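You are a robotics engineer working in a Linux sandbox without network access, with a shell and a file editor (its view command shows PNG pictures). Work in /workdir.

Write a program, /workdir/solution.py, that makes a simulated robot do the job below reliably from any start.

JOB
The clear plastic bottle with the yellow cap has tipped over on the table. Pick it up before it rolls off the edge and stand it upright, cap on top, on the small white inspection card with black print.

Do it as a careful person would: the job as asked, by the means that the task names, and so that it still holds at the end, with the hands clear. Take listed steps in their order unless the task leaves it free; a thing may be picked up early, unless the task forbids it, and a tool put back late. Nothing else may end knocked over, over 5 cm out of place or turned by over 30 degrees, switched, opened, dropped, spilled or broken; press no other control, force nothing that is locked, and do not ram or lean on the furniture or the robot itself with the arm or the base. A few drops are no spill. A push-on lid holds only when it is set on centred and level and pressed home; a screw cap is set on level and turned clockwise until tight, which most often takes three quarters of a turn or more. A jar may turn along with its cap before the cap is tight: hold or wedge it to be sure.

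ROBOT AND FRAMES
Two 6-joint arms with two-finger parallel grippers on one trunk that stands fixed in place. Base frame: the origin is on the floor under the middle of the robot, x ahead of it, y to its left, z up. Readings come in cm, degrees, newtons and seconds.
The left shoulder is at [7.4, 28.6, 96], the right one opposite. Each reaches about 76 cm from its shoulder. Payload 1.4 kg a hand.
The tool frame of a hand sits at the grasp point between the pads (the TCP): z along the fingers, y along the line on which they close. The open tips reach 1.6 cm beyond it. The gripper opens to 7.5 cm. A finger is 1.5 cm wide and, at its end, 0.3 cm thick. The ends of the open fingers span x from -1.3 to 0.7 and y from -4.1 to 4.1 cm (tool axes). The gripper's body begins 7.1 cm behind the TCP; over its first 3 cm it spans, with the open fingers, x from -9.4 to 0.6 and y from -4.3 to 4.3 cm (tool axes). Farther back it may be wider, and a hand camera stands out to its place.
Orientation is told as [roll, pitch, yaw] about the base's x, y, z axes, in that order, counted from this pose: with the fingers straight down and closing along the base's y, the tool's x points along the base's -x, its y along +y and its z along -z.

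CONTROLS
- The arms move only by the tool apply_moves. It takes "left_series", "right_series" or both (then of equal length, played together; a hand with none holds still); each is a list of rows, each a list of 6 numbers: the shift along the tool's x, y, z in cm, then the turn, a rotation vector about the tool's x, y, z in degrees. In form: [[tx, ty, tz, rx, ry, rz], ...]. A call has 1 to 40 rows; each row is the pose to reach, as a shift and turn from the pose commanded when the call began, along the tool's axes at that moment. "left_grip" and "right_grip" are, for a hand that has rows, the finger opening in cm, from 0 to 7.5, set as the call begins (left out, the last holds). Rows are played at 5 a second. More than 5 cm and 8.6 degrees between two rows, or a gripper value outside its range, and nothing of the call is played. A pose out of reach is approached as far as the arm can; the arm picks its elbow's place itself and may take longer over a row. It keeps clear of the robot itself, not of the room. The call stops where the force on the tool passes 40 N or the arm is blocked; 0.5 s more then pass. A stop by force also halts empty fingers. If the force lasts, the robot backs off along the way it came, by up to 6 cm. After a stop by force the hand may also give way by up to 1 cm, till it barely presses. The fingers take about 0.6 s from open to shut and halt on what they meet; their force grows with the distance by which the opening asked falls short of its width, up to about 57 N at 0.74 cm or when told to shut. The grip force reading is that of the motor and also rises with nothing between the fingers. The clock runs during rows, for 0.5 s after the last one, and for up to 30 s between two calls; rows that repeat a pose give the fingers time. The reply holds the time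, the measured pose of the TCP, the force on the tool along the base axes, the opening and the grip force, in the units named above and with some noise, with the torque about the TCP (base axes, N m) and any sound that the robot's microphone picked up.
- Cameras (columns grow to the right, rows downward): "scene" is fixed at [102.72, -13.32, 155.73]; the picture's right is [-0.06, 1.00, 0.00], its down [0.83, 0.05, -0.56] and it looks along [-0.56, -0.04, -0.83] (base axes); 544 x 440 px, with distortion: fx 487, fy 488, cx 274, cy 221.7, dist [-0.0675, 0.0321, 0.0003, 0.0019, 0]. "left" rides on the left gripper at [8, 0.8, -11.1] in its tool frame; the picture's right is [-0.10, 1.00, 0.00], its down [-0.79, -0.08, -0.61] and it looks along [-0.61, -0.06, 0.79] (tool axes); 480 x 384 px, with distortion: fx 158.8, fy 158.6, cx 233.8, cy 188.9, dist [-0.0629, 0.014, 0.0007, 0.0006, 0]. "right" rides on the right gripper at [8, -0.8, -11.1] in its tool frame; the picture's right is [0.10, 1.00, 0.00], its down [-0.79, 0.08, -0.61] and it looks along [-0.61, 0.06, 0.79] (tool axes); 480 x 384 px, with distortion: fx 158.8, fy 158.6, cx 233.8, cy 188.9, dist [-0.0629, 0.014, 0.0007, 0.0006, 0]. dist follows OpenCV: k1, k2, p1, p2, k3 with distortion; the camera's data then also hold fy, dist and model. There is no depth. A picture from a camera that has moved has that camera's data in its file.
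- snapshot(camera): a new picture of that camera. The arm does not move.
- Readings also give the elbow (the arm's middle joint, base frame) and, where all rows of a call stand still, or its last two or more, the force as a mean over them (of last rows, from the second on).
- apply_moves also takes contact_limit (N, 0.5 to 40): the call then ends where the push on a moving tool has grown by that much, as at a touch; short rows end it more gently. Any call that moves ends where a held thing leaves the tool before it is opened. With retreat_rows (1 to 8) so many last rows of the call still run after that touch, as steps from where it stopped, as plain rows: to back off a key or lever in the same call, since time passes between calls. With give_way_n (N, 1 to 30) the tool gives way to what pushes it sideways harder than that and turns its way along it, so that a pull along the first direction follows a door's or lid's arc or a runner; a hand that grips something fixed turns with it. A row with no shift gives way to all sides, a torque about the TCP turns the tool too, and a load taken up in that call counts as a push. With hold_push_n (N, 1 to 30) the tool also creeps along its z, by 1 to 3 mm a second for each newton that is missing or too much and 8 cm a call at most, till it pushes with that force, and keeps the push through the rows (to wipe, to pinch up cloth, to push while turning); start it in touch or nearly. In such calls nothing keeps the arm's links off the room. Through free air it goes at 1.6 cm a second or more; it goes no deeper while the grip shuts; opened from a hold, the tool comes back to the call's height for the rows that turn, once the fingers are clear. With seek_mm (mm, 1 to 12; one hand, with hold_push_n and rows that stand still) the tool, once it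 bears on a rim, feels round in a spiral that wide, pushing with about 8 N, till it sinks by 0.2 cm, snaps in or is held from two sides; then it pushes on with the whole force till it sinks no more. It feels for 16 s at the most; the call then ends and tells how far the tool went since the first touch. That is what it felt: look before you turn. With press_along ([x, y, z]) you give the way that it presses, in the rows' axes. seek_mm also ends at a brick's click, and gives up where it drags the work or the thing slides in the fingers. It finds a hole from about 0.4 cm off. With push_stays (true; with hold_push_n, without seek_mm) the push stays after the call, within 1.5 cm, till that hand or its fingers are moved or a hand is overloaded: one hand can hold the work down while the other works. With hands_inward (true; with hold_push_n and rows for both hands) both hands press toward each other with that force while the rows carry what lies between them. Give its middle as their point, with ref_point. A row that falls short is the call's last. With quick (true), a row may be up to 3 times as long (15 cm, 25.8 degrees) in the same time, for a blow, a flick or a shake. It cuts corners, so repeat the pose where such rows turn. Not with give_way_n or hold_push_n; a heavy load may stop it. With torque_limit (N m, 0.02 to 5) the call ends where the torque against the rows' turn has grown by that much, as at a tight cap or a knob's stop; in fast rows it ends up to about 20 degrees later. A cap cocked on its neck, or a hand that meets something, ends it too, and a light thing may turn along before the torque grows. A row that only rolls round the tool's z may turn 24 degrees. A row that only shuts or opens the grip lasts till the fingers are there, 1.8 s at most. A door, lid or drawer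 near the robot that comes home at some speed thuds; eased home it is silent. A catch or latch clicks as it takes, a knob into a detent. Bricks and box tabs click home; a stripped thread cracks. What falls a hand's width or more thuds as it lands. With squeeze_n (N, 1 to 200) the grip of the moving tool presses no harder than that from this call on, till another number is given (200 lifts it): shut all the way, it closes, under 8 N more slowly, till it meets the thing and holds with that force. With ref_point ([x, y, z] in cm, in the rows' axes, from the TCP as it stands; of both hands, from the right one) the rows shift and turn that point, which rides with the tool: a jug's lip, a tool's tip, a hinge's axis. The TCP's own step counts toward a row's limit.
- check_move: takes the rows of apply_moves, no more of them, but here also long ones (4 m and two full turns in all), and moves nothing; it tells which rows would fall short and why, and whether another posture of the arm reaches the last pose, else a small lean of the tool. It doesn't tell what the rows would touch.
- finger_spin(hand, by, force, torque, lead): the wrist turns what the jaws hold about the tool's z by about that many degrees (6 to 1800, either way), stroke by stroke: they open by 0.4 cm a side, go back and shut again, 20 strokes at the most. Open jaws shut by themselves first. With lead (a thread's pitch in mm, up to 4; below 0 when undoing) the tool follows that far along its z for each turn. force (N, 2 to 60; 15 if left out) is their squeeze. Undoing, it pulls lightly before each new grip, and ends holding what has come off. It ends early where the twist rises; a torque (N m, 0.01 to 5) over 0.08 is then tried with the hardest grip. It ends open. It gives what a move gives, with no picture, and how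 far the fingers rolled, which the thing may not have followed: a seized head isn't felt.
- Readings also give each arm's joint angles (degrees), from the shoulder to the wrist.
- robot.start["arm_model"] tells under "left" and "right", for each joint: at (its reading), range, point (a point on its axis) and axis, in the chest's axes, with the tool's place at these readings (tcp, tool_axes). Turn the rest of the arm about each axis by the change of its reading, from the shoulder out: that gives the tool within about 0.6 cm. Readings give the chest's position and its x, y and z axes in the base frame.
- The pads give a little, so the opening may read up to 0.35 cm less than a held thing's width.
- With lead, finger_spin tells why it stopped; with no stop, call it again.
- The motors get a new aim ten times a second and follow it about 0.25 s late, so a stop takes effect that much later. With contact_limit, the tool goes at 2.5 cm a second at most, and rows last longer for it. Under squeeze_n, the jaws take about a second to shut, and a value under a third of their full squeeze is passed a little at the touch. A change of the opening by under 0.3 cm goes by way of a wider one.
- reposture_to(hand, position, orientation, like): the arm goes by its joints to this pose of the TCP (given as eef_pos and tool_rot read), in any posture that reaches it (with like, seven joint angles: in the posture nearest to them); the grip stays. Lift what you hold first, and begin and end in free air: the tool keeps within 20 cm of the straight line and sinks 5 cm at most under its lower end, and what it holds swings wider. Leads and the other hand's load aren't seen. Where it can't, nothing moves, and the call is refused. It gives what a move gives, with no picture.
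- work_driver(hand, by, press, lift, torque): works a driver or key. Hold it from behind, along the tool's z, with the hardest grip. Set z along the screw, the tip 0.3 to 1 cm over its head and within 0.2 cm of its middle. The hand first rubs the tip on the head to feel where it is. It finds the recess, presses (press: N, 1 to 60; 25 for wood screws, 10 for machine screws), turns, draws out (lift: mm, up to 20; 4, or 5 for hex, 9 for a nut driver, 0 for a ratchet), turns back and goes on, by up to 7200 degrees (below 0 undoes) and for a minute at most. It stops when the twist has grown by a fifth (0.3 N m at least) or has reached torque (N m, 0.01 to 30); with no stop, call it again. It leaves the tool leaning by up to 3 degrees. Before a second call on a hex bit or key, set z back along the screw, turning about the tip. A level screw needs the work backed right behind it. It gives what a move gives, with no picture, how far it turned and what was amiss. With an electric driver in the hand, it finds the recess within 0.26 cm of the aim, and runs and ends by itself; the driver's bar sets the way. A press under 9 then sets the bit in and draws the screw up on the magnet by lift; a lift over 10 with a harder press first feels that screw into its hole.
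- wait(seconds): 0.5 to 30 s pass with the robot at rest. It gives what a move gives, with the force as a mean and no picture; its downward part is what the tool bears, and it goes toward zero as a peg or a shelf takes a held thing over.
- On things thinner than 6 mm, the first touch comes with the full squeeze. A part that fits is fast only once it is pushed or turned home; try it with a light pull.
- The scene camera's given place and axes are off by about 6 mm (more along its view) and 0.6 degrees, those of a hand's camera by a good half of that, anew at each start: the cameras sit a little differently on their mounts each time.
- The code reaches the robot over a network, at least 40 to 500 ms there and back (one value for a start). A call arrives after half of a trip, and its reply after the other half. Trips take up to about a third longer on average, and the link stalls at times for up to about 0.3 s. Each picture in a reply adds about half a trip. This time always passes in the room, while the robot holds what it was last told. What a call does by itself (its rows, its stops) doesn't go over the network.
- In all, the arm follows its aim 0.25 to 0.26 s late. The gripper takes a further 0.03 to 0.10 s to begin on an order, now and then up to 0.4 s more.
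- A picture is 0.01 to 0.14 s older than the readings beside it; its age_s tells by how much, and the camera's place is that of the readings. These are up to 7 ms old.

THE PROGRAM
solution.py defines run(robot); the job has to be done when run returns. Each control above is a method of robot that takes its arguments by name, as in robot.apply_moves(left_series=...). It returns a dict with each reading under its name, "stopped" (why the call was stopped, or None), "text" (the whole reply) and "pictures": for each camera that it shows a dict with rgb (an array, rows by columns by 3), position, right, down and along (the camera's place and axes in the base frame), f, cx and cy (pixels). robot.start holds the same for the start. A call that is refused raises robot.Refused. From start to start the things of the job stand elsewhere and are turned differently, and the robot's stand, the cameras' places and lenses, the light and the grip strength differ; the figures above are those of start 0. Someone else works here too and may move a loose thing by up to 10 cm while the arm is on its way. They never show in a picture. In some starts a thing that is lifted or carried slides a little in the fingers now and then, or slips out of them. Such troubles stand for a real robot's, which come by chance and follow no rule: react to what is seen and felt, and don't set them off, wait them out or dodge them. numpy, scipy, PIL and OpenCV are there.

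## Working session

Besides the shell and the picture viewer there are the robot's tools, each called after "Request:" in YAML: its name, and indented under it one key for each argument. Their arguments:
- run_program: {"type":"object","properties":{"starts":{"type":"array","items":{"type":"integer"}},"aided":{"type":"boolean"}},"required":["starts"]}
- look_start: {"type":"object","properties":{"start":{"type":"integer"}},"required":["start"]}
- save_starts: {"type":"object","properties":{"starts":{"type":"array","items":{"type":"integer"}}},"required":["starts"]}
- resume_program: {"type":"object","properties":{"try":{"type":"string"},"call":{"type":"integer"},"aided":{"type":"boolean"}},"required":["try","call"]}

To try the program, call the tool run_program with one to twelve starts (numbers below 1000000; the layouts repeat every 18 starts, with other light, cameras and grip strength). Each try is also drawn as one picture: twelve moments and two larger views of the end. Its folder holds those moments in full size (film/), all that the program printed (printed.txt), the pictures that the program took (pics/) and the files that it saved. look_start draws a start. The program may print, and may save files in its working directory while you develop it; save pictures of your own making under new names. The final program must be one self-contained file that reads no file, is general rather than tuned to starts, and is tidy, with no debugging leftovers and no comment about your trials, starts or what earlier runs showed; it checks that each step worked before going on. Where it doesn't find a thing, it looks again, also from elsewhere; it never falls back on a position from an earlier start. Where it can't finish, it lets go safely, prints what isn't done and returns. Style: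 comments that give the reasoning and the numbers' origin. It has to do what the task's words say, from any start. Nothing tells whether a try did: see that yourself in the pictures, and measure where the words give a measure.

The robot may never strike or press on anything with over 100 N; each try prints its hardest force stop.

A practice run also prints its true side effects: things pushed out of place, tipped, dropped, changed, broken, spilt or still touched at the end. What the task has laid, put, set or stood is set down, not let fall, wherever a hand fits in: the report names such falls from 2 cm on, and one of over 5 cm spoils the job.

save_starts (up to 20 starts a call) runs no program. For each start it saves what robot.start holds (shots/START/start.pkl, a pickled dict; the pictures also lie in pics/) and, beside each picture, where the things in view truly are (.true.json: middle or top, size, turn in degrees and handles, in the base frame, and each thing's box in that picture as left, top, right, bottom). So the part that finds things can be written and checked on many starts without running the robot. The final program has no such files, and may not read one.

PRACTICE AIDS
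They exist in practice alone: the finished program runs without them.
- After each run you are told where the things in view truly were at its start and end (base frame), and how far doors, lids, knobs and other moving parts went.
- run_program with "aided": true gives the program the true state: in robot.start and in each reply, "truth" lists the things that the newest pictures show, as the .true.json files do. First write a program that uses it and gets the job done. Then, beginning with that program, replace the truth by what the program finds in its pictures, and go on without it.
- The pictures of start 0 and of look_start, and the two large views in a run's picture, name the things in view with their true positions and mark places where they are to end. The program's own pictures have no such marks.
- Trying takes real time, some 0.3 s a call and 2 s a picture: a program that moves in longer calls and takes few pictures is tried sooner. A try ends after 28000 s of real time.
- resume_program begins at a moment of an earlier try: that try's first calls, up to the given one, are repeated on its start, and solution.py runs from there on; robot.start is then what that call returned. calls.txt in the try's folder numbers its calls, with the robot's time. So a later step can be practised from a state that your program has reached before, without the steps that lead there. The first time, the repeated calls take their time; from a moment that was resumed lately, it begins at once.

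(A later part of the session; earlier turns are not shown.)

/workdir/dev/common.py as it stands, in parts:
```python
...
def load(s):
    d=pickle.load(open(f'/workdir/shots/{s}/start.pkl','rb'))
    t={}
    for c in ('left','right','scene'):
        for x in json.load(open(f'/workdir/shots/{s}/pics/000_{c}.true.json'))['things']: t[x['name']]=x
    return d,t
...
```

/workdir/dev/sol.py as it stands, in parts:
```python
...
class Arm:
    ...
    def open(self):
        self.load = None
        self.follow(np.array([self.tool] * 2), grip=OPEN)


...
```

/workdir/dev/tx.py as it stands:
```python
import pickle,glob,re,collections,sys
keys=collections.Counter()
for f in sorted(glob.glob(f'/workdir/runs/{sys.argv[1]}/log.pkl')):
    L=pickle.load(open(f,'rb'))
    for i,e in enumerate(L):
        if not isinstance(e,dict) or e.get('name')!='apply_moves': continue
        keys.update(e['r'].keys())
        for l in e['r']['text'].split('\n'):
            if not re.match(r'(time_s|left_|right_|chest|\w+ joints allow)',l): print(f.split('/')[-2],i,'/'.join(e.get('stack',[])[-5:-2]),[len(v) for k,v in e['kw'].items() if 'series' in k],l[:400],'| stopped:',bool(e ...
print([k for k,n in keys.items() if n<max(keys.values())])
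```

Request:
run_program:
  starts: [0,2,3,5,6,7,8,10,14,16,17,20]
  aided: true

```text
start 0: the program ran to its end; ended at 177 s after 98 calls; force stops 0; side effects: none; picture: runs/018_start0/film.png
truly, at the start (base frame, cm): cleaner bottle middle [72.8, -6.0, 78.8], turned -90.0 degrees; inspection card middle [63.9, -28.1, 76.1], turned 117.0 degrees; pen middle [61.5, -5.3, 76.4], turned -90.0 degrees
truly, at the end (base frame, cm): cleaner bottle middle [64.2, -28.1, 85.0], turned 82.0 degrees; inspection card middle [63.9, -28.2, 76.1], turned 118.0 degrees; bottle cap middle [64.2, -28.1, 93.2], turned 82.0 degrees; pen middle [61.5, -5.3, 76.4], turned -90.0 degrees
TEST right 0.43
Setback: the bottle slipped out of the right hand.
The bottle stands on the card.

start 2: the program ran to its end; ended at 90 s after 51 calls; force stops 0; side effects: none; picture: runs/018_start2/film.png
truly, at the start (base frame, cm): cleaner bottle middle [72.8, -1.4, 78.8], turned -90.0 degrees; inspection card middle [73.9, -17.5, 76.1], turned -165.0 degrees; pen middle [61.5, -0.7, 76.4], turned -90.0 degrees
truly, at the end (base frame, cm): cleaner bottle middle [74.0, -17.9, 85.0], turned -146.0 degrees; inspection card middle [73.7, -17.5, 76.1], turned -165.0 degrees; bottle cap middle [74.0, -17.9, 93.2], turned -146.0 degrees
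TEST card [-3.9  5.3]
Setback: the card is no longer where it was seen.
The bottle stands on the card.

start 3: the program ran to its end; ended at 143 s after 79 calls; force stops 0; side effects: check card was pushed out of place; picture: runs/018_start3/film.png
truly, at the start (base frame, cm): cleaner bottle middle [67.8, 18.5, 78.8], turned -90.0 degrees; inspection card middle [58.3, -15.7, 76.1], turned 118.0 degrees; pen middle [56.5, 19.3, 76.4], turned -90.0 degrees
truly, at the end (base frame, cm): cleaner bottle middle [56.6, -23.5, 85.0], turned 179.0 degrees; inspection card middle [56.5, -23.2, 76.1], turned 119.0 degrees; bottle cap middle [56.6, -23.5, 93.2], turned 179.0 degrees; pen middle [56.5, 19.3, 76.4], turned -90.0 degrees
TEST right 0.64
Setback: the card is no longer where it was seen.
The bottle stands on the card.

start 5: the program ran to its end; ended at 97 s after 63 calls; force stops 0; side effects: none; picture: runs/018_start5/film.png
truly, at the start (base frame, cm): cleaner bottle middle [67.7, -6.3, 78.8], turned -90.0 degrees; inspection card middle [65.3, -25.1, 76.1], turned -110.0 degrees; pen middle [56.5, -5.6, 76.4], turned -90.0 degrees
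truly, at the end (base frame, cm): cleaner bottle middle [65.4, -26.3, 85.0], turned -151.0 degrees; inspection card middle [65.0, -26.3, 76.1], turned -100.0 degrees; bottle cap middle [65.4, -26.3, 93.2], turned -151.0 degrees; pen middle [56.5, -5.6, 76.4], turned -90.0 degrees
TEST right 0.6
Setback: the bottle slipped out of the right hand.
Setback: the bottle is no longer where it was seen.
The bottle stands on the card.

start 6: the program ran to its end; ended at 109 s after 64 calls; force stops 0; side effects: none; picture: runs/018_start6/film.png
truly, at the start (base frame, cm): cleaner bottle middle [67.7, -6.4, 78.8], turned -90.0 degrees; inspection card middle [61.1, -20.5, 76.1], turned 174.0 degrees; pen middle [56.5, -5.7, 76.4], turned -90.0 degrees
truly, at the end (base frame, cm): cleaner bottle middle [61.4, -20.3, 85.0], turned -141.0 degrees; inspection card middle [60.9, -20.5, 76.1], turned 174.0 degrees; bottle cap middle [61.4, -20.3, 93.2], turned -141.0 degrees; pen middle [56.5, -5.7, 76.4], turned -90.0 degrees
TEST put 0.71
The bottle stands on the card.

start 7: the program ran to its end; ended at 103 s after 64 calls; force stops 0; side effects: none; picture: runs/018_start7/film.png
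truly, at the start (base frame, cm): cleaner bottle middle [72.8, 3.9, 78.8], turned -90.0 degrees; inspection card middle [73.0, -16.4, 76.1], turned 148.0 degrees; pen middle [61.5, 4.6, 76.4], turned -90.0 degrees
truly, at the end (base frame, cm): cleaner bottle middle [73.1, -16.5, 85.0], turned -154.0 degrees; inspection card middle [73.1, -16.4, 76.1], turned 148.0 degrees; bottle cap middle [73.1, -16.5, 93.2], turned -154.0 degrees
TEST right 0.55
Setback: the bottle has slid in the right hand.
Setback: the bottle has slid in the right hand.
The bottle stands on the card.

start 8: the program ran to its end; ended at 65 s after 39 calls; force stops 0; side effects: none; picture: runs/018_start8/film.png
truly, at the start (base frame, cm): cleaner bottle middle [72.8, 6.7, 78.8], turned -90.0 degrees; inspection card middle [64.0, -24.5, 76.1], turned -160.0 degrees
truly, at the end (base frame, cm): cleaner bottle middle [64.1, -24.5, 85.0], turned -154.0 degrees; inspection card middle [64.0, -24.5, 76.1], turned -160.0 degrees; bottle cap middle [64.1, -24.5, 93.2], turned -154.0 degrees; pen middle [61.5, 7.4, 76.4], turned -90.0 degrees
TEST card [-1.9  3.9]
The bottle stands on the card.

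start 10: the program ran to its end; ended at 106 s after 65 calls; force stops 0; side effects: none; picture: runs/018_start10/film.png
truly, at the start (base frame, cm): cleaner bottle middle [72.7, 13.1, 78.8], turned -90.0 degrees; inspection card middle [63.2, -19.4, 76.1], turned 165.0 degrees; pen middle [61.5, 13.8, 76.4], turned -90.0 degrees
truly, at the end (base frame, cm): cleaner bottle middle [63.2, -19.8, 85.0], turned -153.0 degrees; inspection card middle [63.3, -19.4, 76.1], turned 165.0 degrees; bottle cap middle [63.2, -19.8, 93.2], turned -153.0 degrees; pen middle [61.5, 13.8, 76.4], turned -90.0 degrees
TEST put 0.68
The bottle stands on the card.

start 14: the program ran to its end; ended at 180 s after 74 calls; force stops 0; side effects: none; picture: runs/018_start14/film.png
truly, at the start (base frame, cm): cleaner bottle middle [72.7, 11.9, 78.8], turned -90.0 degrees; inspection card middle [70.1, -11.4, 76.1], turned 32.0 degrees; pen middle [61.5, 12.7, 76.4], turned -90.0 degrees
truly, at the end (base frame, cm): cleaner bottle middle [66.0, -8.8, 84.8], turned -95.0 degrees; inspection card middle [70.1, -11.4, 76.1], turned 32.0 degrees; pen middle [61.5, 12.7, 76.4], turned -90.0 degrees; bottle cap middle [68.8, -10.9, 92.2], turned -95.0 degrees
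TEST right 0.38
Setback: the right arm fell short.
Setback: the bottle is no longer where it was seen.
Setback: the bottle is no longer where it was seen.
Setback: the bottle is no longer where it was seen.
Setback: the bottle is no longer where it was seen.
Setback: the bottle is no longer where it was seen.
Setback: the bottle is no longer where it was seen.
Setback: the bottle is no longer where it was seen.
Setback: the bottle is no longer where it was seen.
Setback: the bottle is no longer where it was seen.
Not done: the bottle does not stand on the card.

start 16: the program ran to its end; ended at 76 s after 43 calls; force stops 0; side effects: none; picture: runs/018_start16/film.png
truly, at the start (base frame, cm): cleaner bottle middle [67.8, 24.5, 78.8], turned -90.0 degrees; inspection card middle [58.8, 6.9, 76.1], turned -26.0 degrees; pen middle [56.5, 25.3, 76.4], turned -90.0 degrees
truly, at the end (base frame, cm): cleaner bottle middle [58.9, 7.0, 85.0], turned -119.0 degrees; inspection card middle [58.6, 6.8, 76.1], turned -26.0 degrees; pen middle [56.5, 25.3, 76.4], turned -90.0 degrees; bottle cap middle [58.9, 7.0, 93.2], turned -119.0 degrees
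TEST card [-4.4  6. ]
Setback: the card is no longer where it was seen.
The bottle stands on the card.

start 17: the program ran to its end; ended at 104 s after 60 calls; force stops 0; side effects: none; picture: runs/018_start17/film.png
truly, at the start (base frame, cm): cleaner bottle middle [72.8, 14.8, 78.8], turned -89.0 degrees; inspection card middle [71.2, -6.1, 76.1], turned 157.0 degrees; pen middle [61.5, 15.5, 76.4], turned -90.0 degrees
truly, at the end (base frame, cm): cleaner bottle middle [71.2, -6.1, 85.0], turned -135.0 degrees; inspection card middle [71.4, -6.1, 76.1], turned 157.0 degrees; pen middle [61.5, 15.5, 76.4], turned -90.0 degrees; bottle cap middle [71.2, -6.1, 93.2], turned -135.0 degrees
TEST put 0.55
The bottle stands on the card.

start 20: the program ran to its end; ended at 87 s after 49 calls; force stops 0; side effects: none; picture: runs/018_start20/film.png
truly, at the start (base frame, cm): cleaner bottle middle [72.8, -1.4, 78.8], turned -90.0 degrees; inspection card middle [73.9, -17.5, 76.1], turned -165.0 degrees; pen middle [61.5, -0.7, 76.4], turned -90.0 degrees
truly, at the end (base frame, cm): cleaner bottle middle [74.1, -18.2, 85.0], turned -153.0 degrees; inspection card middle [74.0, -17.5, 76.1], turned -165.0 degrees; bottle cap middle [74.1, -18.2, 93.2], turned -153.0 degrees
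TEST right 0.98
Setback: the bottle has slid in the right hand.
The bottle stands on the card.
```

```bash
cd /workdir/dev && python tl.py 018_start14 18 50; python tx.py '018_start14'; python ft.py 018_start14 18 50; echo; python tl.py 018_start3 20 79
```

```text
18 step/step/hand_over/shut r 30.5 4 [69.2 -3.4 85.2] gap 5.53 ([68.6, -4.8, 86.4], -142.0, 72) [-0.6  1.  -1.5]   
19 step/step/hand_over/open l 31.5 2 [66.9 -2.  86. ] gap 7.49 ([68.7, -4.9, 86.2], -142.0, 72) [-1.5  0.2  3.1]   
20 step/step/hand_over/clear_away l 33.1 5 [63.2  3.4 88.7] gap 7.49 ([68.6, -4.9, 86.0], -142.0, 72) [-1.3  0.  10.1]   
21 step/step/hand_over/clear_away/park/travel/fly l 37.1 17 [ 33.9  30.1 100.2] gap 7.49 ([68.6, -4.9, 85.9], -142.0, 72) [-29.5 -35.2  22.9]   
22 step/step/stand r 38.8 5 [69.  -4.2 85.1] gap 5.53 ([68.3, -5.2, 86.2], -141.0, 67) [-0.4  0.9 -1.4]   
23 step/step/stand r 40.6 5 [68.7 -5.9 85. ] gap 5.53 ([68.1, -6.9, 86.4], -141.0, 60) [-0.7  1.  -1.4]   
24 step/step/stand r 42.2 5 [68.4 -9.  86.2] gap 5.53 ([67.7, -9.8, 87.8], -140.0, 46) [-0.9  0.8 -1.5]   
25 step/step/stand r 44.2 3 [67.9 -9.  85.3] gap 6.65 ([66.0, -8.8, 84.8], -95.0, 26) [ 1.7  0.3 -1. ]   
26 clear_away/open r 45.4 2 [67.9 -8.9 85.3] gap 7.48 ([66.0, -8.8, 84.8], -95.0, 26) [ 1.7  0.3 -1. ]   
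27 clear_away r 47.0 5 [ 64.2 -13.9  90.6] gap 7.48 ([66.0, -8.8, 84.8], -95.0, 26) [ 4.3 -1.5  6.5]   
28 clear_away/park/travel/fly r 50.7 15 [ 34.6 -30.2 102.8] gap 7.48 ([66.0, -8.8, 84.8], -95.0, 26) [-25.3  21.3  26. ]   
29 step/step/survey/survey/overviews/look snapshot ['scene']  
30 step/step/pick/send_free/travel/fly l 57.4 25 [52.5 -7.8 93.8] gap 7.49 ([66.0, -8.8, 84.8], -95.0, 26) [ 7.2  3.1 14.2]   
31 step/step/pick/look snapshot ['left']  
32 clear_away l 59.5 5 [ 49.4  -7.4 100.7] gap 7.49 ([66.0, -8.8, 84.8], -95.0, 26) [ 6.8  2.9 21.8]   
33 clear_away/park/travel/fly l 65.2 25 [ 33.8  30.1 100.2] gap 7.49 ([66.0, -8.8, 84.8], -95.0, 26) [-27.1 -38.8  23.2]   
34 clear_away/park/travel/fly r 66.6 4 [ 34.1 -30.1 100. ] gap 7.48 ([66.0, -8.8, 84.8], -95.0, 26) [-26.8  21.2  23. ]   
35 step/step/survey/survey/overviews/look snapshot ['scene']  
36 step/step/pick/send_free/travel/fly l 73.6 26 [52.5 -7.8 93.8] gap 7.49 ([66.0, -8.8, 84.8], -95.0, 26) [ 7.2  3.2 14.2]   
37 step/step/pick/look snapshot ['left']  
38 clear_away l 75.5 5 [49.4 -7.5 99.5] gap 7.49 ([66.0, -8.8, 84.8], -95.0, 26) [ 7.4  3.4 20.7]   
39 clear_away/park/travel/fly l 81.4 26 [ 33.9  30.  100.3] gap 7.49 ([66.0, -8.8, 84.8], -95.0, 26) [-26.7 -39.   23.3]   
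40 step/step/survey/survey/overviews/look snapshot ['scene']  
41 step/step/pick/send_free/travel/fly l 88.2 25 [52.5 -7.8 93.8] gap 7.49 ([66.0, -8.8, 84.8], -95.0, 26) [ 7.1  3.2 14.3]   
42 step/step/pick/look snapshot ['left']  
43 clear_away l 90.2 5 [ 49.3  -7.5 100.2] gap 7.49 ([66.0, -8.8, 84.8], -95.0, 26) [ 7.1  3.1 21.4]   
44 clear_away/park/travel/fly l 96.0 26 [ 33.9  30.1 100.2] gap 7.49 ([66.0, -8.8, 84.8], -95.0, 26) [-27.  -38.7  23.5]   
45 step/step/survey/survey/overviews/look snapshot ['scene']  
46 step/step/pick/send_free/travel/fly l 103.1 26 [52.5 -7.9 93.8] gap 7.49 ([66.0, -8.8, 84.8], -95.0, 26) [ 7.2  3.2 14.2]   
47 step/step/pick/look snapshot ['left']  
48 clear_away l 105.1 5 [49.4 -7.4 99.8] gap 7.49 ([66.0, -8.8, 84.8], -95.0, 26) [ 7.3  3.6 20.9]   
49 clear_away/park/travel/fly l 110.9 26 [ 33.9  30.  100.2] gap 7.49 ([66.0, -8.8, 84.8], -95.0, 26) [-26.9 -38.7  23.4]   
50 step/step/survey/survey/overviews/look snapshot ['scene']  
018_start14 25 step/step/stand [3] right hand out of reach, approached as far as the arm can: row 1 (row 1: the arm can't take that pose from this posture; short by 0.0 cm and 4.0 degrees) | stopped: False
["left joints allow a turn about the tool's z of", 'left_mean force', 'right_mean force', "right joints allow a turn about the tool's z of", 'right hand out of reach, approached as far as the arm can']
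29 scene find_bottle/fit_bottle 0.69 [64.52 -5.94 79.18] [-0.95 -0.31 -0.01] from [65.86 -5.96 78.9 ] mount [0. 0. 0.]
29 scene find_bottle/fit_bottle 0.67 [64.87 -5.97 79.54] [-0.95 -0.31 -0.01] from [67.86 -5.96 78.9 ] mount [0. 0. 0.]
29 scene find_bottle/fit_bottle 0.62 [64.93 -6.07 79.56] [-0.96 -0.28 -0.01] from [68.  -9.  78.9] mount [0. 0. 0.]
29 scene locate_card/find_card 1.0 [ 68.53 -11.    76.37] [ 0.01 -0.    1.  ] from [ 68.  -11.   76.2] mount [0. 0. 0.]
31 left pick/fit_bottle 0.12 [65.05 -7.59 79.28] [-0.95 -0.31 -0.  ] from [64.52 -5.94 78.9 ] mount [0.4 0.1 0.2]
35 scene find_bottle/fit_bottle 0.69 [64.53 -5.94 79.19] [-0.95 -0.31 -0.01] from [65.86 -5.96 78.9 ] mount [0. 0. 0.]
35 scene find_bottle/fit_bottle 0.69 [64.88 -5.97 79.54] [-0.95 -0.31 -0.01] from [67.86 -5.96 78.9 ] mount [0. 0. 0.]
35 scene find_bottle/fit_bottle 0.62 [64.93 -6.06 79.57] [-0.96 -0.28 -0.01] from [68.  -9.  78.9] mount [0. 0. 0.]
35 scene locate_card/find_card 1.0 [ 68.53 -11.    76.38] [ 0.01 -0.    1.  ] from [ 68.  -11.   76.2] mount [0. 0. 0.]
37 left pick/fit_bottle 0.1 [65.05 -7.58 79.24] [-0.95 -0.31 -0.  ] from [64.53 -5.94 78.9 ] mount [0.4 0.1 0.2]
40 scene find_bottle/fit_bottle 0.69 [64.52 -5.93 79.18] [-0.95 -0.31 -0.01] from [65.86 -5.96 78.9 ] mount [0. 0. 0.]
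40 scene find_bottle/fit_bottle 0.67 [64.86 -5.99 79.52] [-0.95 -0.3  -0.01] from [67.86 -4.96 78.9 ] mount [0. 0. 0.]
40 scene find_bottle/fit_bottle 0.62 [64.93 -6.09 79.55] [-0.96 -0.27 -0.01] from [68.  -9.  78.9] mount [0. 0. 0.]
40 scene locate_card/find_card 1.0 [ 68.53 -11.    76.37] [ 0.01 -0.    1.  ] from [ 68.  -11.   76.2] mount [0. 0. 0.]
42 left pick/fit_bottle 0.12 [65.1  -7.6  79.24] [-0.95 -0.3  -0.  ] from [64.52 -5.93 78.9 ] mount [0.4 0.1 0.2]
45 scene find_bottle/fit_bottle 0.68 [64.55 -5.93 79.21] [-0.95 -0.31 -0.01] from [65.86 -5.96 78.9 ] mount [0. 0. 0.]
45 scene find_bottle/fit_bottle 0.67 [64.89 -5.96 79.55] [-0.95 -0.32 -0.01] from [67.86 -5.96 78.9 ] mount [0. 0. 0.]
45 scene find_bottle/fit_bottle 0.62 [64.94 -6.07 79.58] [-0.96 -0.28 -0.01] from [68.  -9.  78.9] mount [0. 0. 0.]
45 scene locate_card/find_card 1.0 [ 68.53 -11.    76.38] [ 0.01 -0.    1.  ] from [ 68.  -11.   76.2] mount [0. 0. 0.]
47 left pick/fit_bottle 0.0 [64.55 -5.93 78.9 ] [-0.95 -0.31  0.  ] from [64.55 -5.93 78.9 ] mount [0.4 0.1 0.2]
50 scene find_bottle/fit_bottle 0.69 [64.53 -5.93 79.19] [-0.95 -0.31 -0.01] from [65.86 -5.96 78.9 ] mount [0. 0. 0.]
50 scene find_bottle/fit_bottle 0.67 [64.88 -5.96 79.55] [-0.95 -0.32 -0.01] from [67.86 -5.96 78.9 ] mount [0. 0. 0.]
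50 scene find_bottle/fit_bottle 0.62 [64.93 -6.06 79.56] [-0.96 -0.28 -0.01] from [68.  -9.  78.9] mount [0. 0. 0.]
50 scene locate_card/find_card 1.0 [ 68.53 -11.    76.38] [ 0.01 -0.    1.  ] from [ 68.  -11.   76.2] mount [0. 0. 0.]

20 step/step/hand_over/clear_away l 36.3 5 [63.   6.6 88.8] gap 7.5 ([68.2, -0.7, 83.8], -144.0, 73) [-0.  -0.1 10.3]   
21 step/step/hand_over/clear_away/park/travel/fly l 40.1 15 [ 34.   29.7 100.3] gap 7.5 ([68.2, -0.7, 83.7], -144.0, 73) [-28.5 -30.5  25.1]   
22 step/step/stand r 42.1 6 [66.6 -0.5 84.8] gap 5.58 ([67.6, -1.6, 84.1], -142.0, 68) [-1.1 -1.2 -0.2]   
23 step/step/stand r 44.1 6 [65.9 -3.2 85.6] gap 5.58 ([66.8, -4.3, 85.1], -140.0, 59) [-1.  -1.2 -0.2]   
24 step/step/stand r 46.2 6 [64.4 -7.9 86.9] gap 5.58 ([65.0, -8.9, 86.8], -136.0, 43) [-0.7 -0.9 -0.2]   
25 step/step/stand r 48.0 5 [ 63.  -12.4  87.4] gap 5.58 ([63.3, -13.2, 87.5], -134.0, 29) [-0.5 -0.7 -0.3]   
26 step/step/stand r 49.6 3 [ 63.  -12.5  87.3] gap 6.57 ([62.5, -11.5, 85.0], -132.0, 17) [ 2.3 -0.1  1.1]   
27 step/step/stand r 51.2 3 [ 63.  -12.5  87.6] gap 5.39 ([62.8, -11.8, 85.0], -132.0, 20) [ 2.3 -0.6  1.2]   
28 step/step/stand r 53.2 5 [ 62.2 -14.8  87.8] gap 5.39 ([62.0, -14.4, 85.1], -132.0, 11) [ 2.4 -0.4  1.1]  card->[57.2, -17.0, 76.2]  
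29 step/step/stand r 54.7 4 [ 61.3 -18.2  87.7] gap 5.39 ([61.2, -18.0, 84.9], -132.0, 3) [ 2.5 -0.2  1.2]  card->[56.9, -21.8, 76.3]  
30 step/step/stand r 56.3 4 [ 60.6 -21.   87.9] gap 5.39 ([60.5, -21.1, 85.1], -133.0, 9) [ 2.6 -0.1  1.1]  card->[56.4, -23.6, 76.3]  
31 step/step/stand/aim_at_card/look snapshot ['right']  
32 step/step/stand/find_card_again/look snapshot ['right']  
33 step/step/stand/find_card_again/look snapshot ['scene']  
34 step/step/stand/find_card_again/put_down/look snapshot ['right']  
35 step/step/stand/find_card_again/put_down r 62.0 6 [ 61.4 -21.3  90.3] gap 5.39 ([61.3, -21.2, 87.7], -139.0, 6) [ 2.4 -0.1  1.1]   
36 step/step/stand/find_card_again/put_down r 63.9 6 [ 61.8 -21.9  90.3] gap 5.39 ([61.4, -21.5, 87.8], -150.0, 14) [ 2.3 -0.3  1.1]   
37 step/step/stand/find_card_again/put_down r 65.9 6 [ 62.4 -22.4  90.3] gap 5.39 ([61.9, -21.6, 88.0], -161.0, 26) [ 2.2 -0.4  1.1]   
38 step/step/stand/find_card_again/put_down r 67.9 6 [ 62.9 -23.1  89.5] gap 5.39 ([62.4, -22.0, 87.5], -170.0, 38) [ 2.  -0.4  1.2]   
39 step/step/stand/find_card_again/put_down r 69.9 6 [ 63.3 -23.6  88.2] gap 5.39 ([62.9, -22.2, 86.6], -179.0, 50) [ 1.8 -0.5  1.2]   
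40 step/step/stand/find_card_again/put_down r 71.9 6 [ 63.9 -24.3  86.9] gap 5.39 ([63.7, -22.6, 85.6], 174.0, 61) [ 1.8 -0.4  1.2]   
41 step/step/stand/find_card_again/put_down r 74.0 6 [ 64.4 -25.   85.1] gap 5.39 ([64.4, -23.1, 84.1], 168.0, 72) [ 1.7 -0.4  1.2]   
42 step/step/stand/find_card_again/put_down r 75.9 6 [ 64.8 -25.5  83.4] gap 5.39 ([65.1, -23.6, 82.7], 163.0, 82) [ 1.6 -0.4  1.2]   
43 step/step/stand/find_card_again/put_down r 77.9 6 [ 65.2 -25.9  82.1] gap 5.39 ([65.8, -24.1, 81.5], 161.0, 88) [ 1.5 -0.3  1.3]   
44 step/step/stand/find_card_again/put_down/touch_down/touch_down r 79.7 5 [ 65.2 -26.1  80.5] gap 5.39 ([65.9, -24.2, 80.0], 161.0, 88) [ 1.6 -0.3  1.3]   
45 step/step/stand/find_card_again/put_down/touch_down/touch_down r 81.5 5 [ 65.4 -25.8  79.5] gap 5.39 ([66.1, -24.0, 79.0], 163.0, 89) [ 1.6 -0.2  1.2]   
46 step/step/stand/find_card_again/put_down/touch_down/touch_down r 83.0 3 [ 64.9 -25.7  79.4] gap 5.39 ([65.6, -23.9, 79.0], 163.0, 89) [ 1.6 -0.2  1.2]   
47 step/step/stand/find_card_again/put_down/let_go/open r 84.3 2 [ 64.9 -25.6  79.5] gap 7.49 ([66.0, -24.1, 78.9], 165.0, 90) [1.4 0.3 1.3]   
48 step/step/stand/find_card_again/put_down/let_go/look snapshot ['right']  
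49 step/step/stand/find_card_again/put_down/let_go r 88.9 14 [ 62.2 -29.8  90.6] gap 7.49 ([66.0, -24.1, 78.9], 165.0, 90) [ 1.1 -0.5 13.5]   
50 step/step/stand/find_card_again/put_down/park/travel/fly r 93.3 18 [ 34.  -30.1 100.2] gap 7.49 ([66.0, -24.1, 78.9], 165.0, 90) [-25.1   6.1  29. ]   
51 step/step/survey/survey/overviews/look snapshot ['scene']  
52 step/step/pick/send_free/travel/fly r 98.8 17 [ 63.3 -26.8  94. ] gap 7.49 ([66.0, -24.1, 78.9], 165.0, 90) [-3.4 -2.5 15. ]   
53 step/step/pick/look snapshot ['right']  
54 step/step/pick/move/fly r 101.5 6 [ 64.7 -24.7  85.7] gap 7.49 ([66.0, -24.1, 78.9], 165.0, 90) [-2.  -0.7  6.6]   
55 step/step/pick/look snapshot ['right']  
56 step/step/pick/move/fly r 104.3 7 [ 66.5 -23.   79.9] gap 7.49 ([66.0, -24.1, 78.9], 165.0, 90) [-1.5 -0.5  0.3]   
57 step/step/pick/shut r 106.1 4 [ 66.7 -23.   80. ] gap 5.66 ([66.6, -24.2, 78.9], 164.0, 90) [-1.6 -0.1  0.5]   
58 step/step/pick r 107.8 5 [ 67.  -23.1  83.2] gap 5.66 ([66.9, -24.3, 81.8], 162.0, 90) [-1.7 -0.2  0.8]   
59 step/step/stand r 110.2 6 [ 66.5 -24.1  84. ] gap 5.66 ([66.6, -25.5, 82.8], 144.0, 81) [-1.6 -0.4  0.7]   
60 step/step/stand r 112.1 6 [ 65.6 -25.4  85.1] gap 5.66 ([65.9, -26.7, 84.3], 143.0, 69) [-1.4 -0.5  0.7]   
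61 step/step/stand r 114.1 6 [ 64.6 -26.5  86.5] gap 5.66 ([65.1, -27.7, 85.9], 147.0, 57) [-1.1 -0.6  0.7]   
62 step/step/stand r 115.9 5 [ 63.6 -27.4  87.4] gap 5.66 ([64.2, -28.5, 86.9], 152.0, 46) [-0.9 -0.7  0.7]   
63 step/step/stand r 117.7 5 [ 62.4 -28.4  87.9] gap 5.66 ([63.1, -29.2, 87.7], 157.0, 34) [-0.7 -0.5  0.6]   
64 step/step/stand r 119.6 5 [ 61.3 -29.2  88.1] gap 5.66 ([62.0, -29.5, 88.1], 165.0, 23) [-0.5 -0.1  0.6]   
65 step/step/stand r 121.4 5 [ 59.5 -30.1  88. ] gap 5.66 ([60.3, -30.1, 88.0], 172.0, 12) [-0.4 -0.   0.6]   
66 step/step/stand r 123.2 5 [ 57.7 -30.9  88. ] gap 5.66 ([58.5, -30.6, 88.0], 179.0, 4) [-0.3  0.2  0.7]   
67 step/step/stand/aim_at_card/look snapshot ['right']  
68 step/step/stand/move/fly r 125.8 5 [ 56.5 -27.5  87.3] gap 5.66 ([57.2, -27.5, 87.4], 179.0, 1) [-0.3 -0.1  0.6]   
69 step/step/stand/move/fly r 127.6 5 [ 55.4 -24.1  86.5] gap 5.66 ([56.1, -24.3, 86.7], 179.0, 2) [-0.4 -0.3  0.6]   
70 step/step/stand/aim_at_card/look snapshot ['right']  
71 step/step/stand/touch_down/touch_down r 130.3 6 [ 55.2 -23.5  84.9] gap 5.66 ([56.0, -23.7, 85.1], 179.0, 4) [-0.4 -0.3  0.6]  card->[56.8, -23.3, 76.1]  
72 step/step/stand/touch_down/touch_down r 131.8 3 [ 55.5 -23.6  84.8] gap 5.66 ([56.2, -23.7, 85.2], 179.0, 6) [-0.6 -0.2  0.6]   
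73 step/step/stand/touch_down/touch_down r 133.0 2 [ 55.2 -23.5  85. ] gap 5.66 ([55.9, -23.6, 85.2], 179.0, 4) [-0.4 -0.2  0.6]  card->[56.6, -23.3, 76.1]  
74 step/step/stand/let_go/open r 134.2 2 [ 55.2 -23.5  85.1] gap 7.46 ([56.6, -23.5, 85.0], 179.0, 0) [-0.4 -0.2  1.4]   
75 step/step/stand/let_go/look snapshot ['right']  
76 step/step/stand/let_go r 138.0 12 [ 43.9 -25.1  89. ] gap 7.46 ([56.6, -23.5, 85.0], 179.0, 0) [ 0.  -0.2 13.5]   
77 step/step/stand/look snapshot ['right']  
78 step/step/stand/clear_away/park/travel/fly r 142.9 17 [ 34.  -30.2 100. ] gap 7.46 ([56.6, -23.5, 85.0], 179.0, 0) [-18.2   6.7  20.1]   
79 step/step/stand/still_stands/look snapshot ['scene']  
```

View /workdir/runs/018_start14/film.png

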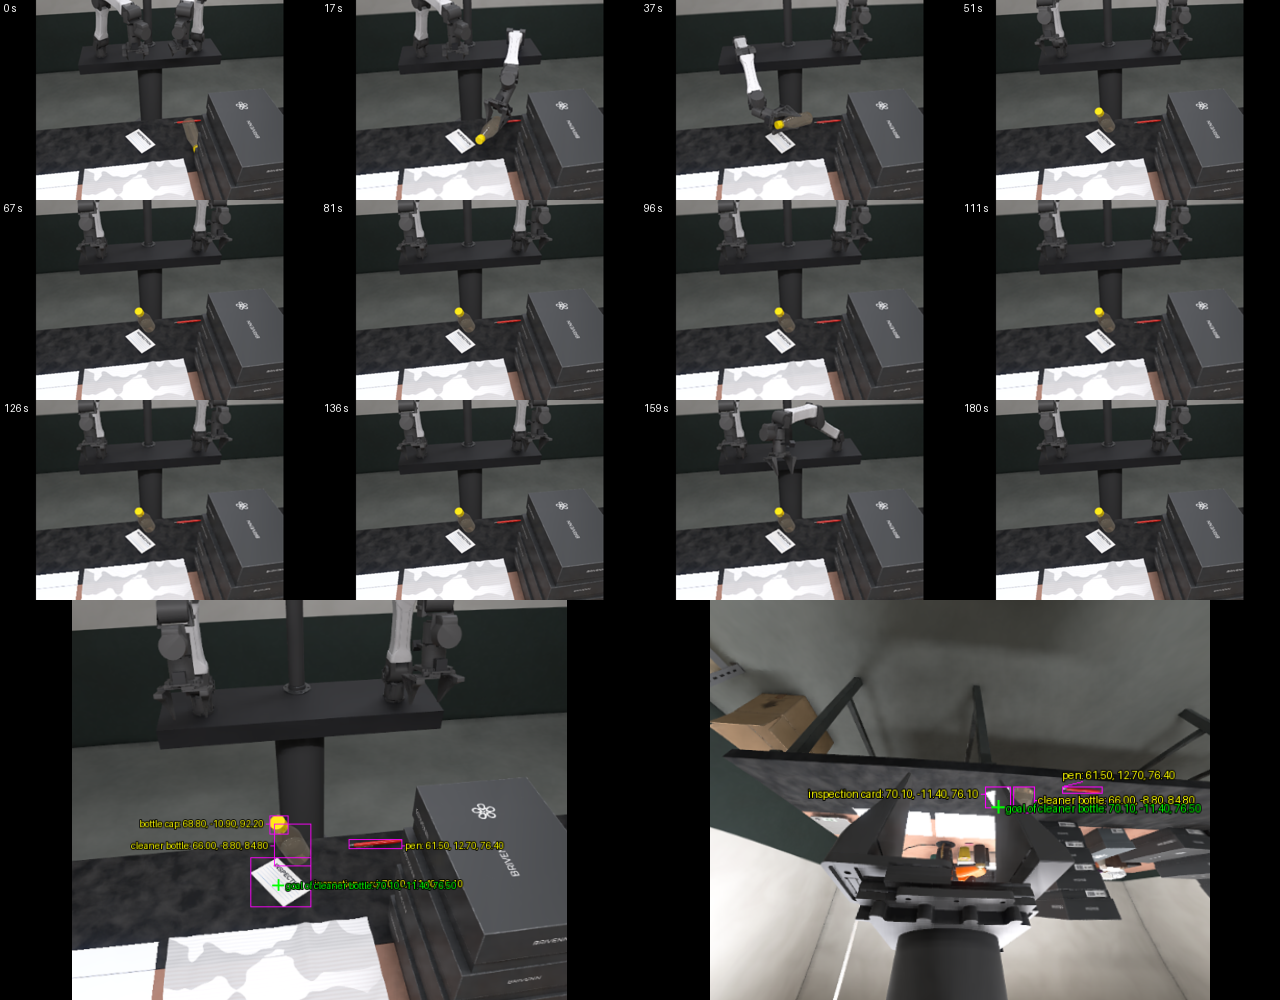

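```bash
cd /workdir/dev && cat > gp.py <<'EOF'
import pickle,glob,sys,numpy as np
np.set_printoptions(precision=2,suppress=True,linewidth=190)
for f in sorted(sum((glob.glob(f'/workdir/runs/{p}/log.pkl') for p in sys.argv[1:]),[])):
    L=pickle.load(open(f,'rb')); out=[]; cur=None
    for e in L:
        if e['name']!='apply_moves': continue
        h='left' if 'left_series' in e['kw'] else 'right'; g=e['gap'][h]; t=e['truth'].get('cleaner bottle')
        d=np.linalg.inv(e['tool'][h])@np.r_[t['centre'],1] if t else np.full(4,np.nan)
        if 'shut' in e['stack']: cur={'h':h,'g':[g],'d':[d]}; out.append(cur)
        elif cur and cur['h']==h:
            if 'open' in e['stack']: cur=None
            else: cur['g'].append(g); cur['d'].append(d)
    print(f.split('/')[-2],' | '.join('%s %s'%(c['h'][0],' '.join('%.2f(%.1f)'%(g,d[0]) for i,(g,d) in enumerate(zip(c['g'],c['d'])) if i==0 or i==len(c['g'])-1 or abs(g-c['g'][i-1])>.015)) for c in out))
EOF
python gp.py '00[789]_*' '01[012]_*' '01[78]_*'
```

```text
007_start0 l 5.63(-2.2) 5.63(-2.2) | r 5.63(-1.4) 5.63(-0.3)
007_start16 l 5.57(-5.3) 5.54(-5.0) 5.54(-5.1) | r 5.71(-1.0) 5.71(-1.3)
007_start7 l 5.60(-5.9) 5.60(-5.9) | r 5.66(-1.4) 5.66(-0.4)
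008_start18 l 5.68(-2.2) 5.68(-2.3) | r 5.71(-1.4) 5.67(-0.1) 5.67(-0.3)
008_start20 l 5.63(-2.6) 5.57(-1.7) 5.57(-1.9) | r 5.59(-1.2) 5.59(0.0)
008_start22 l 5.71(-4.3) 4.68(0.2) 2.17(0.3) 0.01(3.8) | l 5.60(-4.3) 2.06(1.0) 0.00(3.5) | l 5.64(-4.9) 5.58(-5.7) | r 5.64(-1.0) 5.58(-0.8) 5.58(-1.0)
008_start27 l 5.62(-3.4) 4.09(0.7) 0.50(1.2) | l 5.56(-3.4) 1.56(4.7) | l 5.58(-3.6) 1.06(5.6) | l 5.60(-3.1) 5.57(-2.7) | r 5.53(-1.2) 5.53(-0.6)
008_start29 l 5.60(-4.2) 5.60(-3.7) | r 5.65(-1.3) 5.59(0.0) 5.59(-0.0)
008_start31 l 5.60(-2.1) 5.60(-1.5) | r 5.68(-1.2) 5.64(-0.4) 5.64(-0.6)
008_start35 l 5.58(-5.7) 5.58(-6.4) | r 5.63(-1.2) 5.63(-1.4)
008_start41 l 5.59(-2.9) 5.59(-2.4) | r 5.64(-0.7) 5.59(-2.3) 5.59(-2.4)
008_start42 r 5.55(-4.0) 5.55(-3.8) | l 5.62(-0.6) 5.61(-1.9)
008_start44 l 5.58(-3.9) 5.58(-3.8) | r 5.61(-1.4) 5.61(0.6)
008_start7 l 5.60(-3.9) 5.59(-3.7) | r 5.66(-1.1) 5.66(-0.2)
008_start88 l 5.61(-5.1) 5.58(-5.3) | r 5.62(-1.0) 5.62(-1.2)
009_start22 l 5.70(-4.2) 5.70(-4.7) | r 5.54(-0.9) 5.49(0.0) 5.49(0.0)
009_start27 l 5.61(-3.3) 0.00(5.1) | l 5.71(-3.8) 5.71(-3.1) | r 5.67(-1.2) 5.67(-0.5)
010_start19 l 5.57(-5.9) 5.51(-3.5) 5.51(-4.2) | r 5.58(-1.4) 5.58(-0.5)
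010_start21 l 5.55(-3.6) 5.55(-2.8) | r 5.52(-1.5) 5.52(-0.3)
010_start23 l 5.55(-3.1) 5.55(-2.8) | r 5.58(-0.4) 5.58(-2.1)
010_start24 l 5.66(-4.9) 5.52(-5.2) | r 5.61(-1.0) 5.61(-0.7)
010_start25 l 5.57(-3.9) 5.57(-3.9) | r 5.66(-1.4) 5.66(-0.5)
010_start26 l 5.64(-4.3) 5.64(-4.4) | r 5.64(-1.2) 5.64(0.6)
010_start28 l 5.59(-4.7) 0.00(3.4) | l 5.72(-4.7) 4.92(-1.1) 0.02(2.0) | l 5.57(-4.4) 0.00(5.1) | l 5.62(-4.5) 5.60(-4.3) 5.57(-4.3) | r 5.66(-0.7) 5.56(-1.5) 5.54(-1.6)
010_start30 l 5.63(-3.2) 5.63(-3.3) | r 5.65(-1.2) 5.65(-0.8)
010_start32 l 5.59(-4.3) 5.59(-3.7) | r 5.55(-0.7) 5.55(-1.8)
010_start33 l 5.61(-3.1) 5.61(-3.0) | r 5.67(-0.2) 5.56(-1.4) 5.51(-0.8) 5.51(-0.7)
010_start34 l 5.59(-5.4) 0.00(1.7) | l 5.58(-5.1) 5.53(-5.3) | r 5.68(-1.0) 5.68(-1.3)
010_start36 l 5.66(-2.4) 5.63(-2.4) | r 5.64(-1.3) 5.57(-0.1) 5.57(-0.2)
011_start22 l 5.69(-4.1) 5.69(-4.6) | r 5.54(-0.8) 5.50(0.3) 5.50(0.2)
011_start27 l 5.55(-1.7) 0.02(8.0) | l 5.66(-1.6) 5.67(-1.2) | r 5.63(-1.1) 5.59(-0.2) 5.59(-0.4)
011_start28 l 5.57(-2.8) 5.65(-0.0) | l 5.54(-2.6) 5.54(-2.7) | r 5.65(-0.8) 5.65(-1.9)
011_start34 l 5.54(-3.5) 5.53(-3.6) | r 5.60(-0.7) 5.56(-0.8) 5.56(-0.9)
011_start37 l 5.55(-4.2) 5.55(-5.1) | r 5.59(-1.3) 5.59(-0.5)
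011_start38 l 5.55(-1.7) 5.55(-1.6) | r 5.71(-1.2) 5.50(0.4) 5.50(0.4)
011_start39 l 5.52(-1.8) 5.52(-0.8) | r 5.60(-1.7) 5.60(-0.4)
011_start40 l 5.56(-3.1) 5.51(-3.6) | r 5.58(-0.6) 5.58(-0.3)
011_start43 l 5.54(-3.2) 5.52(-2.7) 5.52(-3.1) | r 5.52(-0.9) 5.43(0.6) 5.43(0.5)
011_start45 l 5.54(-1.7) 5.54(-1.2) | r 5.56(-0.9) 5.56(-0.1)
011_start46 l 5.61(-2.7) 5.61(-2.5) | r 5.61(-0.9) 5.61(-2.0)
011_start47 l 5.55(-2.8) 5.55(-2.3) | r 5.54(-1.3) 5.54(-0.0)
012_start27 l 5.54(-1.7) 5.56(-0.8) | r 5.57(-1.3) 5.57(-0.5)
012_start28 l 5.58(-2.9) 5.55(-2.6) | r 5.60(-0.7) 5.60(-1.7)
012_start38 l 5.55(-1.7) 5.54(-1.0) | r 5.60(-1.4) 5.56(0.0) 5.56(0.0)
012_start48 l 5.67(-3.2) 5.67(-3.3) | r 5.52(-1.0) 5.52(-0.5)
012_start49 l 5.66(-0.5) 5.66(0.5) | r 5.62(-1.1) 5.62(-0.3)
012_start50 l 5.62(-2.6) 5.62(-2.1) | r 5.64(-0.7) 5.66(-1.6) 5.66(-1.8)
012_start51 l 5.55(-2.1) 0.04(4.8) | l 5.70(-2.7) 5.60(-2.2) 5.56(-2.3) | r 5.53(-0.3) 5.50(-1.0) 5.50(-0.7)
012_start52 l 5.59(-3.7) 5.59(-4.1) | r 5.58(-0.9) 5.58(-1.1)
012_start53 l 5.64(-3.6) 5.64(-4.3) | r 5.65(-1.0) 5.65(-1.1)
012_start55 l 5.65(-4.0) 5.63(-3.7) 5.63(-4.9) | r 5.63(-1.2) 5.63(-0.5)
012_start57 l 5.56(-1.8) 5.56(-0.8) | r 5.55(-1.5) 5.55(-0.1)
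012_start63 l 5.53(-1.7) 5.53(-1.0) | r 5.54(-1.2) 5.54(-0.4)
017_start1 l 5.62(-4.2) 5.62(-5.0) | r 5.64(-1.1) 6.62(3.4) 4.39(3.9) 4.32(4.0) 4.34(4.2)
017_start11 l 5.56(-2.7) 6.61(2.6) 0.00(2.8) 0.00(5.7) | l 5.52(-2.6) 5.52(-2.4) | r 5.55(-1.1) 5.55(0.1)
017_start12 l 5.69(-3.7) 6.58(1.6) 0.00(2.6) 0.00(4.1) | l 5.66(-3.6) 5.66(-3.7) | r 5.65(-0.9) 5.65(-0.5)
017_start13 l 5.57(-1.0) 5.57(0.1) | r 5.54(-1.1) 5.50(-0.7) 6.61(5.8) 3.08(6.1) 3.08(6.2) | r 5.66(-0.7) 5.66(-0.6)
017_start15 l 5.63(-2.3) 6.62(6.2) 0.00(6.6) 0.00(7.8) | l 5.65(-2.5) 5.65(-2.4) | r 5.56(-0.4) 5.55(-1.6)
017_start16 l 5.55(-3.9) 0.00(0.9) | l 5.59(-3.9) 5.59(-4.3) | r 5.65(-1.3) 6.59(2.4) 4.85(2.6) 4.82(2.7) 4.84(2.7) 4.83(2.7)
017_start20 l 5.57(-1.9) 0.00(6.6) | l 5.65(-1.4) 0.01(2.8) | l 5.56(-0.9) 5.54(-0.5) 5.54(-0.4) | r 5.58(-1.2) 5.54(-0.3) 6.63(3.3) 4.52(3.5) 4.52(3.5)
017_start3 l 5.55(-1.7) 5.55(-0.7) | r 5.50(-1.5) 6.65(1.7) 5.42(2.0) 5.42(2.5)
017_start4 l 5.55(-3.6) 5.55(-4.2) | r 5.55(-0.8) 6.56(3.9) 4.16(4.1) 4.13(4.1) 4.13(4.2)
017_start9 l 5.55(-2.4) 5.55(-1.7) | r 5.59(-1.2) 6.57(3.4) 4.69(3.4) 4.50(3.8) 4.27(4.0) 4.05(4.4) 4.03(4.5) 4.04(4.6)
018_start0 l 5.66(-2.1) 5.66(-2.0) | r 5.69(-1.6) 6.62(1.3) 0.00(2.0) 0.00(4.6) | r 5.64(-2.9) 5.64(-2.8) | l 5.52(-2.3) 5.52(-2.2) | r 5.57(-1.4) 5.57(-0.3)
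018_start10 l 5.65(-3.0) 5.59(-2.9) 5.59(-2.8) | l 5.57(-3.1) 5.57(-3.0) | r 5.55(-0.9) 5.55(-1.8)
018_start14 l 5.60(-2.4) 5.60(-1.7) | r 5.53(-0.6) 6.65(1.7)
018_start16 l 5.56(-3.8) 5.51(-3.7) 5.51(-3.7) | r 5.67(-1.1) 5.67(-1.3)
018_start17 l 5.58(-3.8) 5.57(-3.7) | l 5.58(-3.8) 5.58(-4.6) | r 5.59(-0.9) 5.59(-1.1)
018_start2 l 5.55(-1.7) 5.55(-1.4) | r 5.61(-1.2) 5.61(0.1)
018_start20 l 5.58(-1.8) 5.56(-0.9) | r 5.60(-1.3) 5.52(-0.6) 6.62(2.9) 4.81(3.2) 4.56(3.5) 4.56(3.5)
018_start3 l 5.55(-1.7) 5.55(-0.7) | r 5.58(-1.6) 6.57(2.3) 5.39(2.3) 5.39(1.6) | r 5.66(-1.6) 5.66(-0.4)
018_start5 l 5.70(-3.4) 5.70(-3.1) | r 5.71(-0.5) 6.64(2.5) 0.00(4.5) 0.00(5.2) | r 5.70(-2.4) 5.70(-2.6)
018_start6 l 5.69(-3.8) 5.69(-4.2) | l 5.63(-4.1) 5.63(-4.8) | r 5.65(-0.7) 5.65(-0.4)
018_start7 l 5.61(-3.2) 5.61(-3.4) | r 5.65(-1.3) 6.56(2.3) 4.94(2.6) 4.92(2.8) 3.09(6.2) 3.07(6.1) 3.07(6.1) | r 5.51(-0.7) 5.50(0.3)
018_start8 l 5.59(-2.4) 5.59(-2.1) | r 5.63(-1.2) 5.53(-0.5) 5.48(0.8) 5.47(1.0)
```

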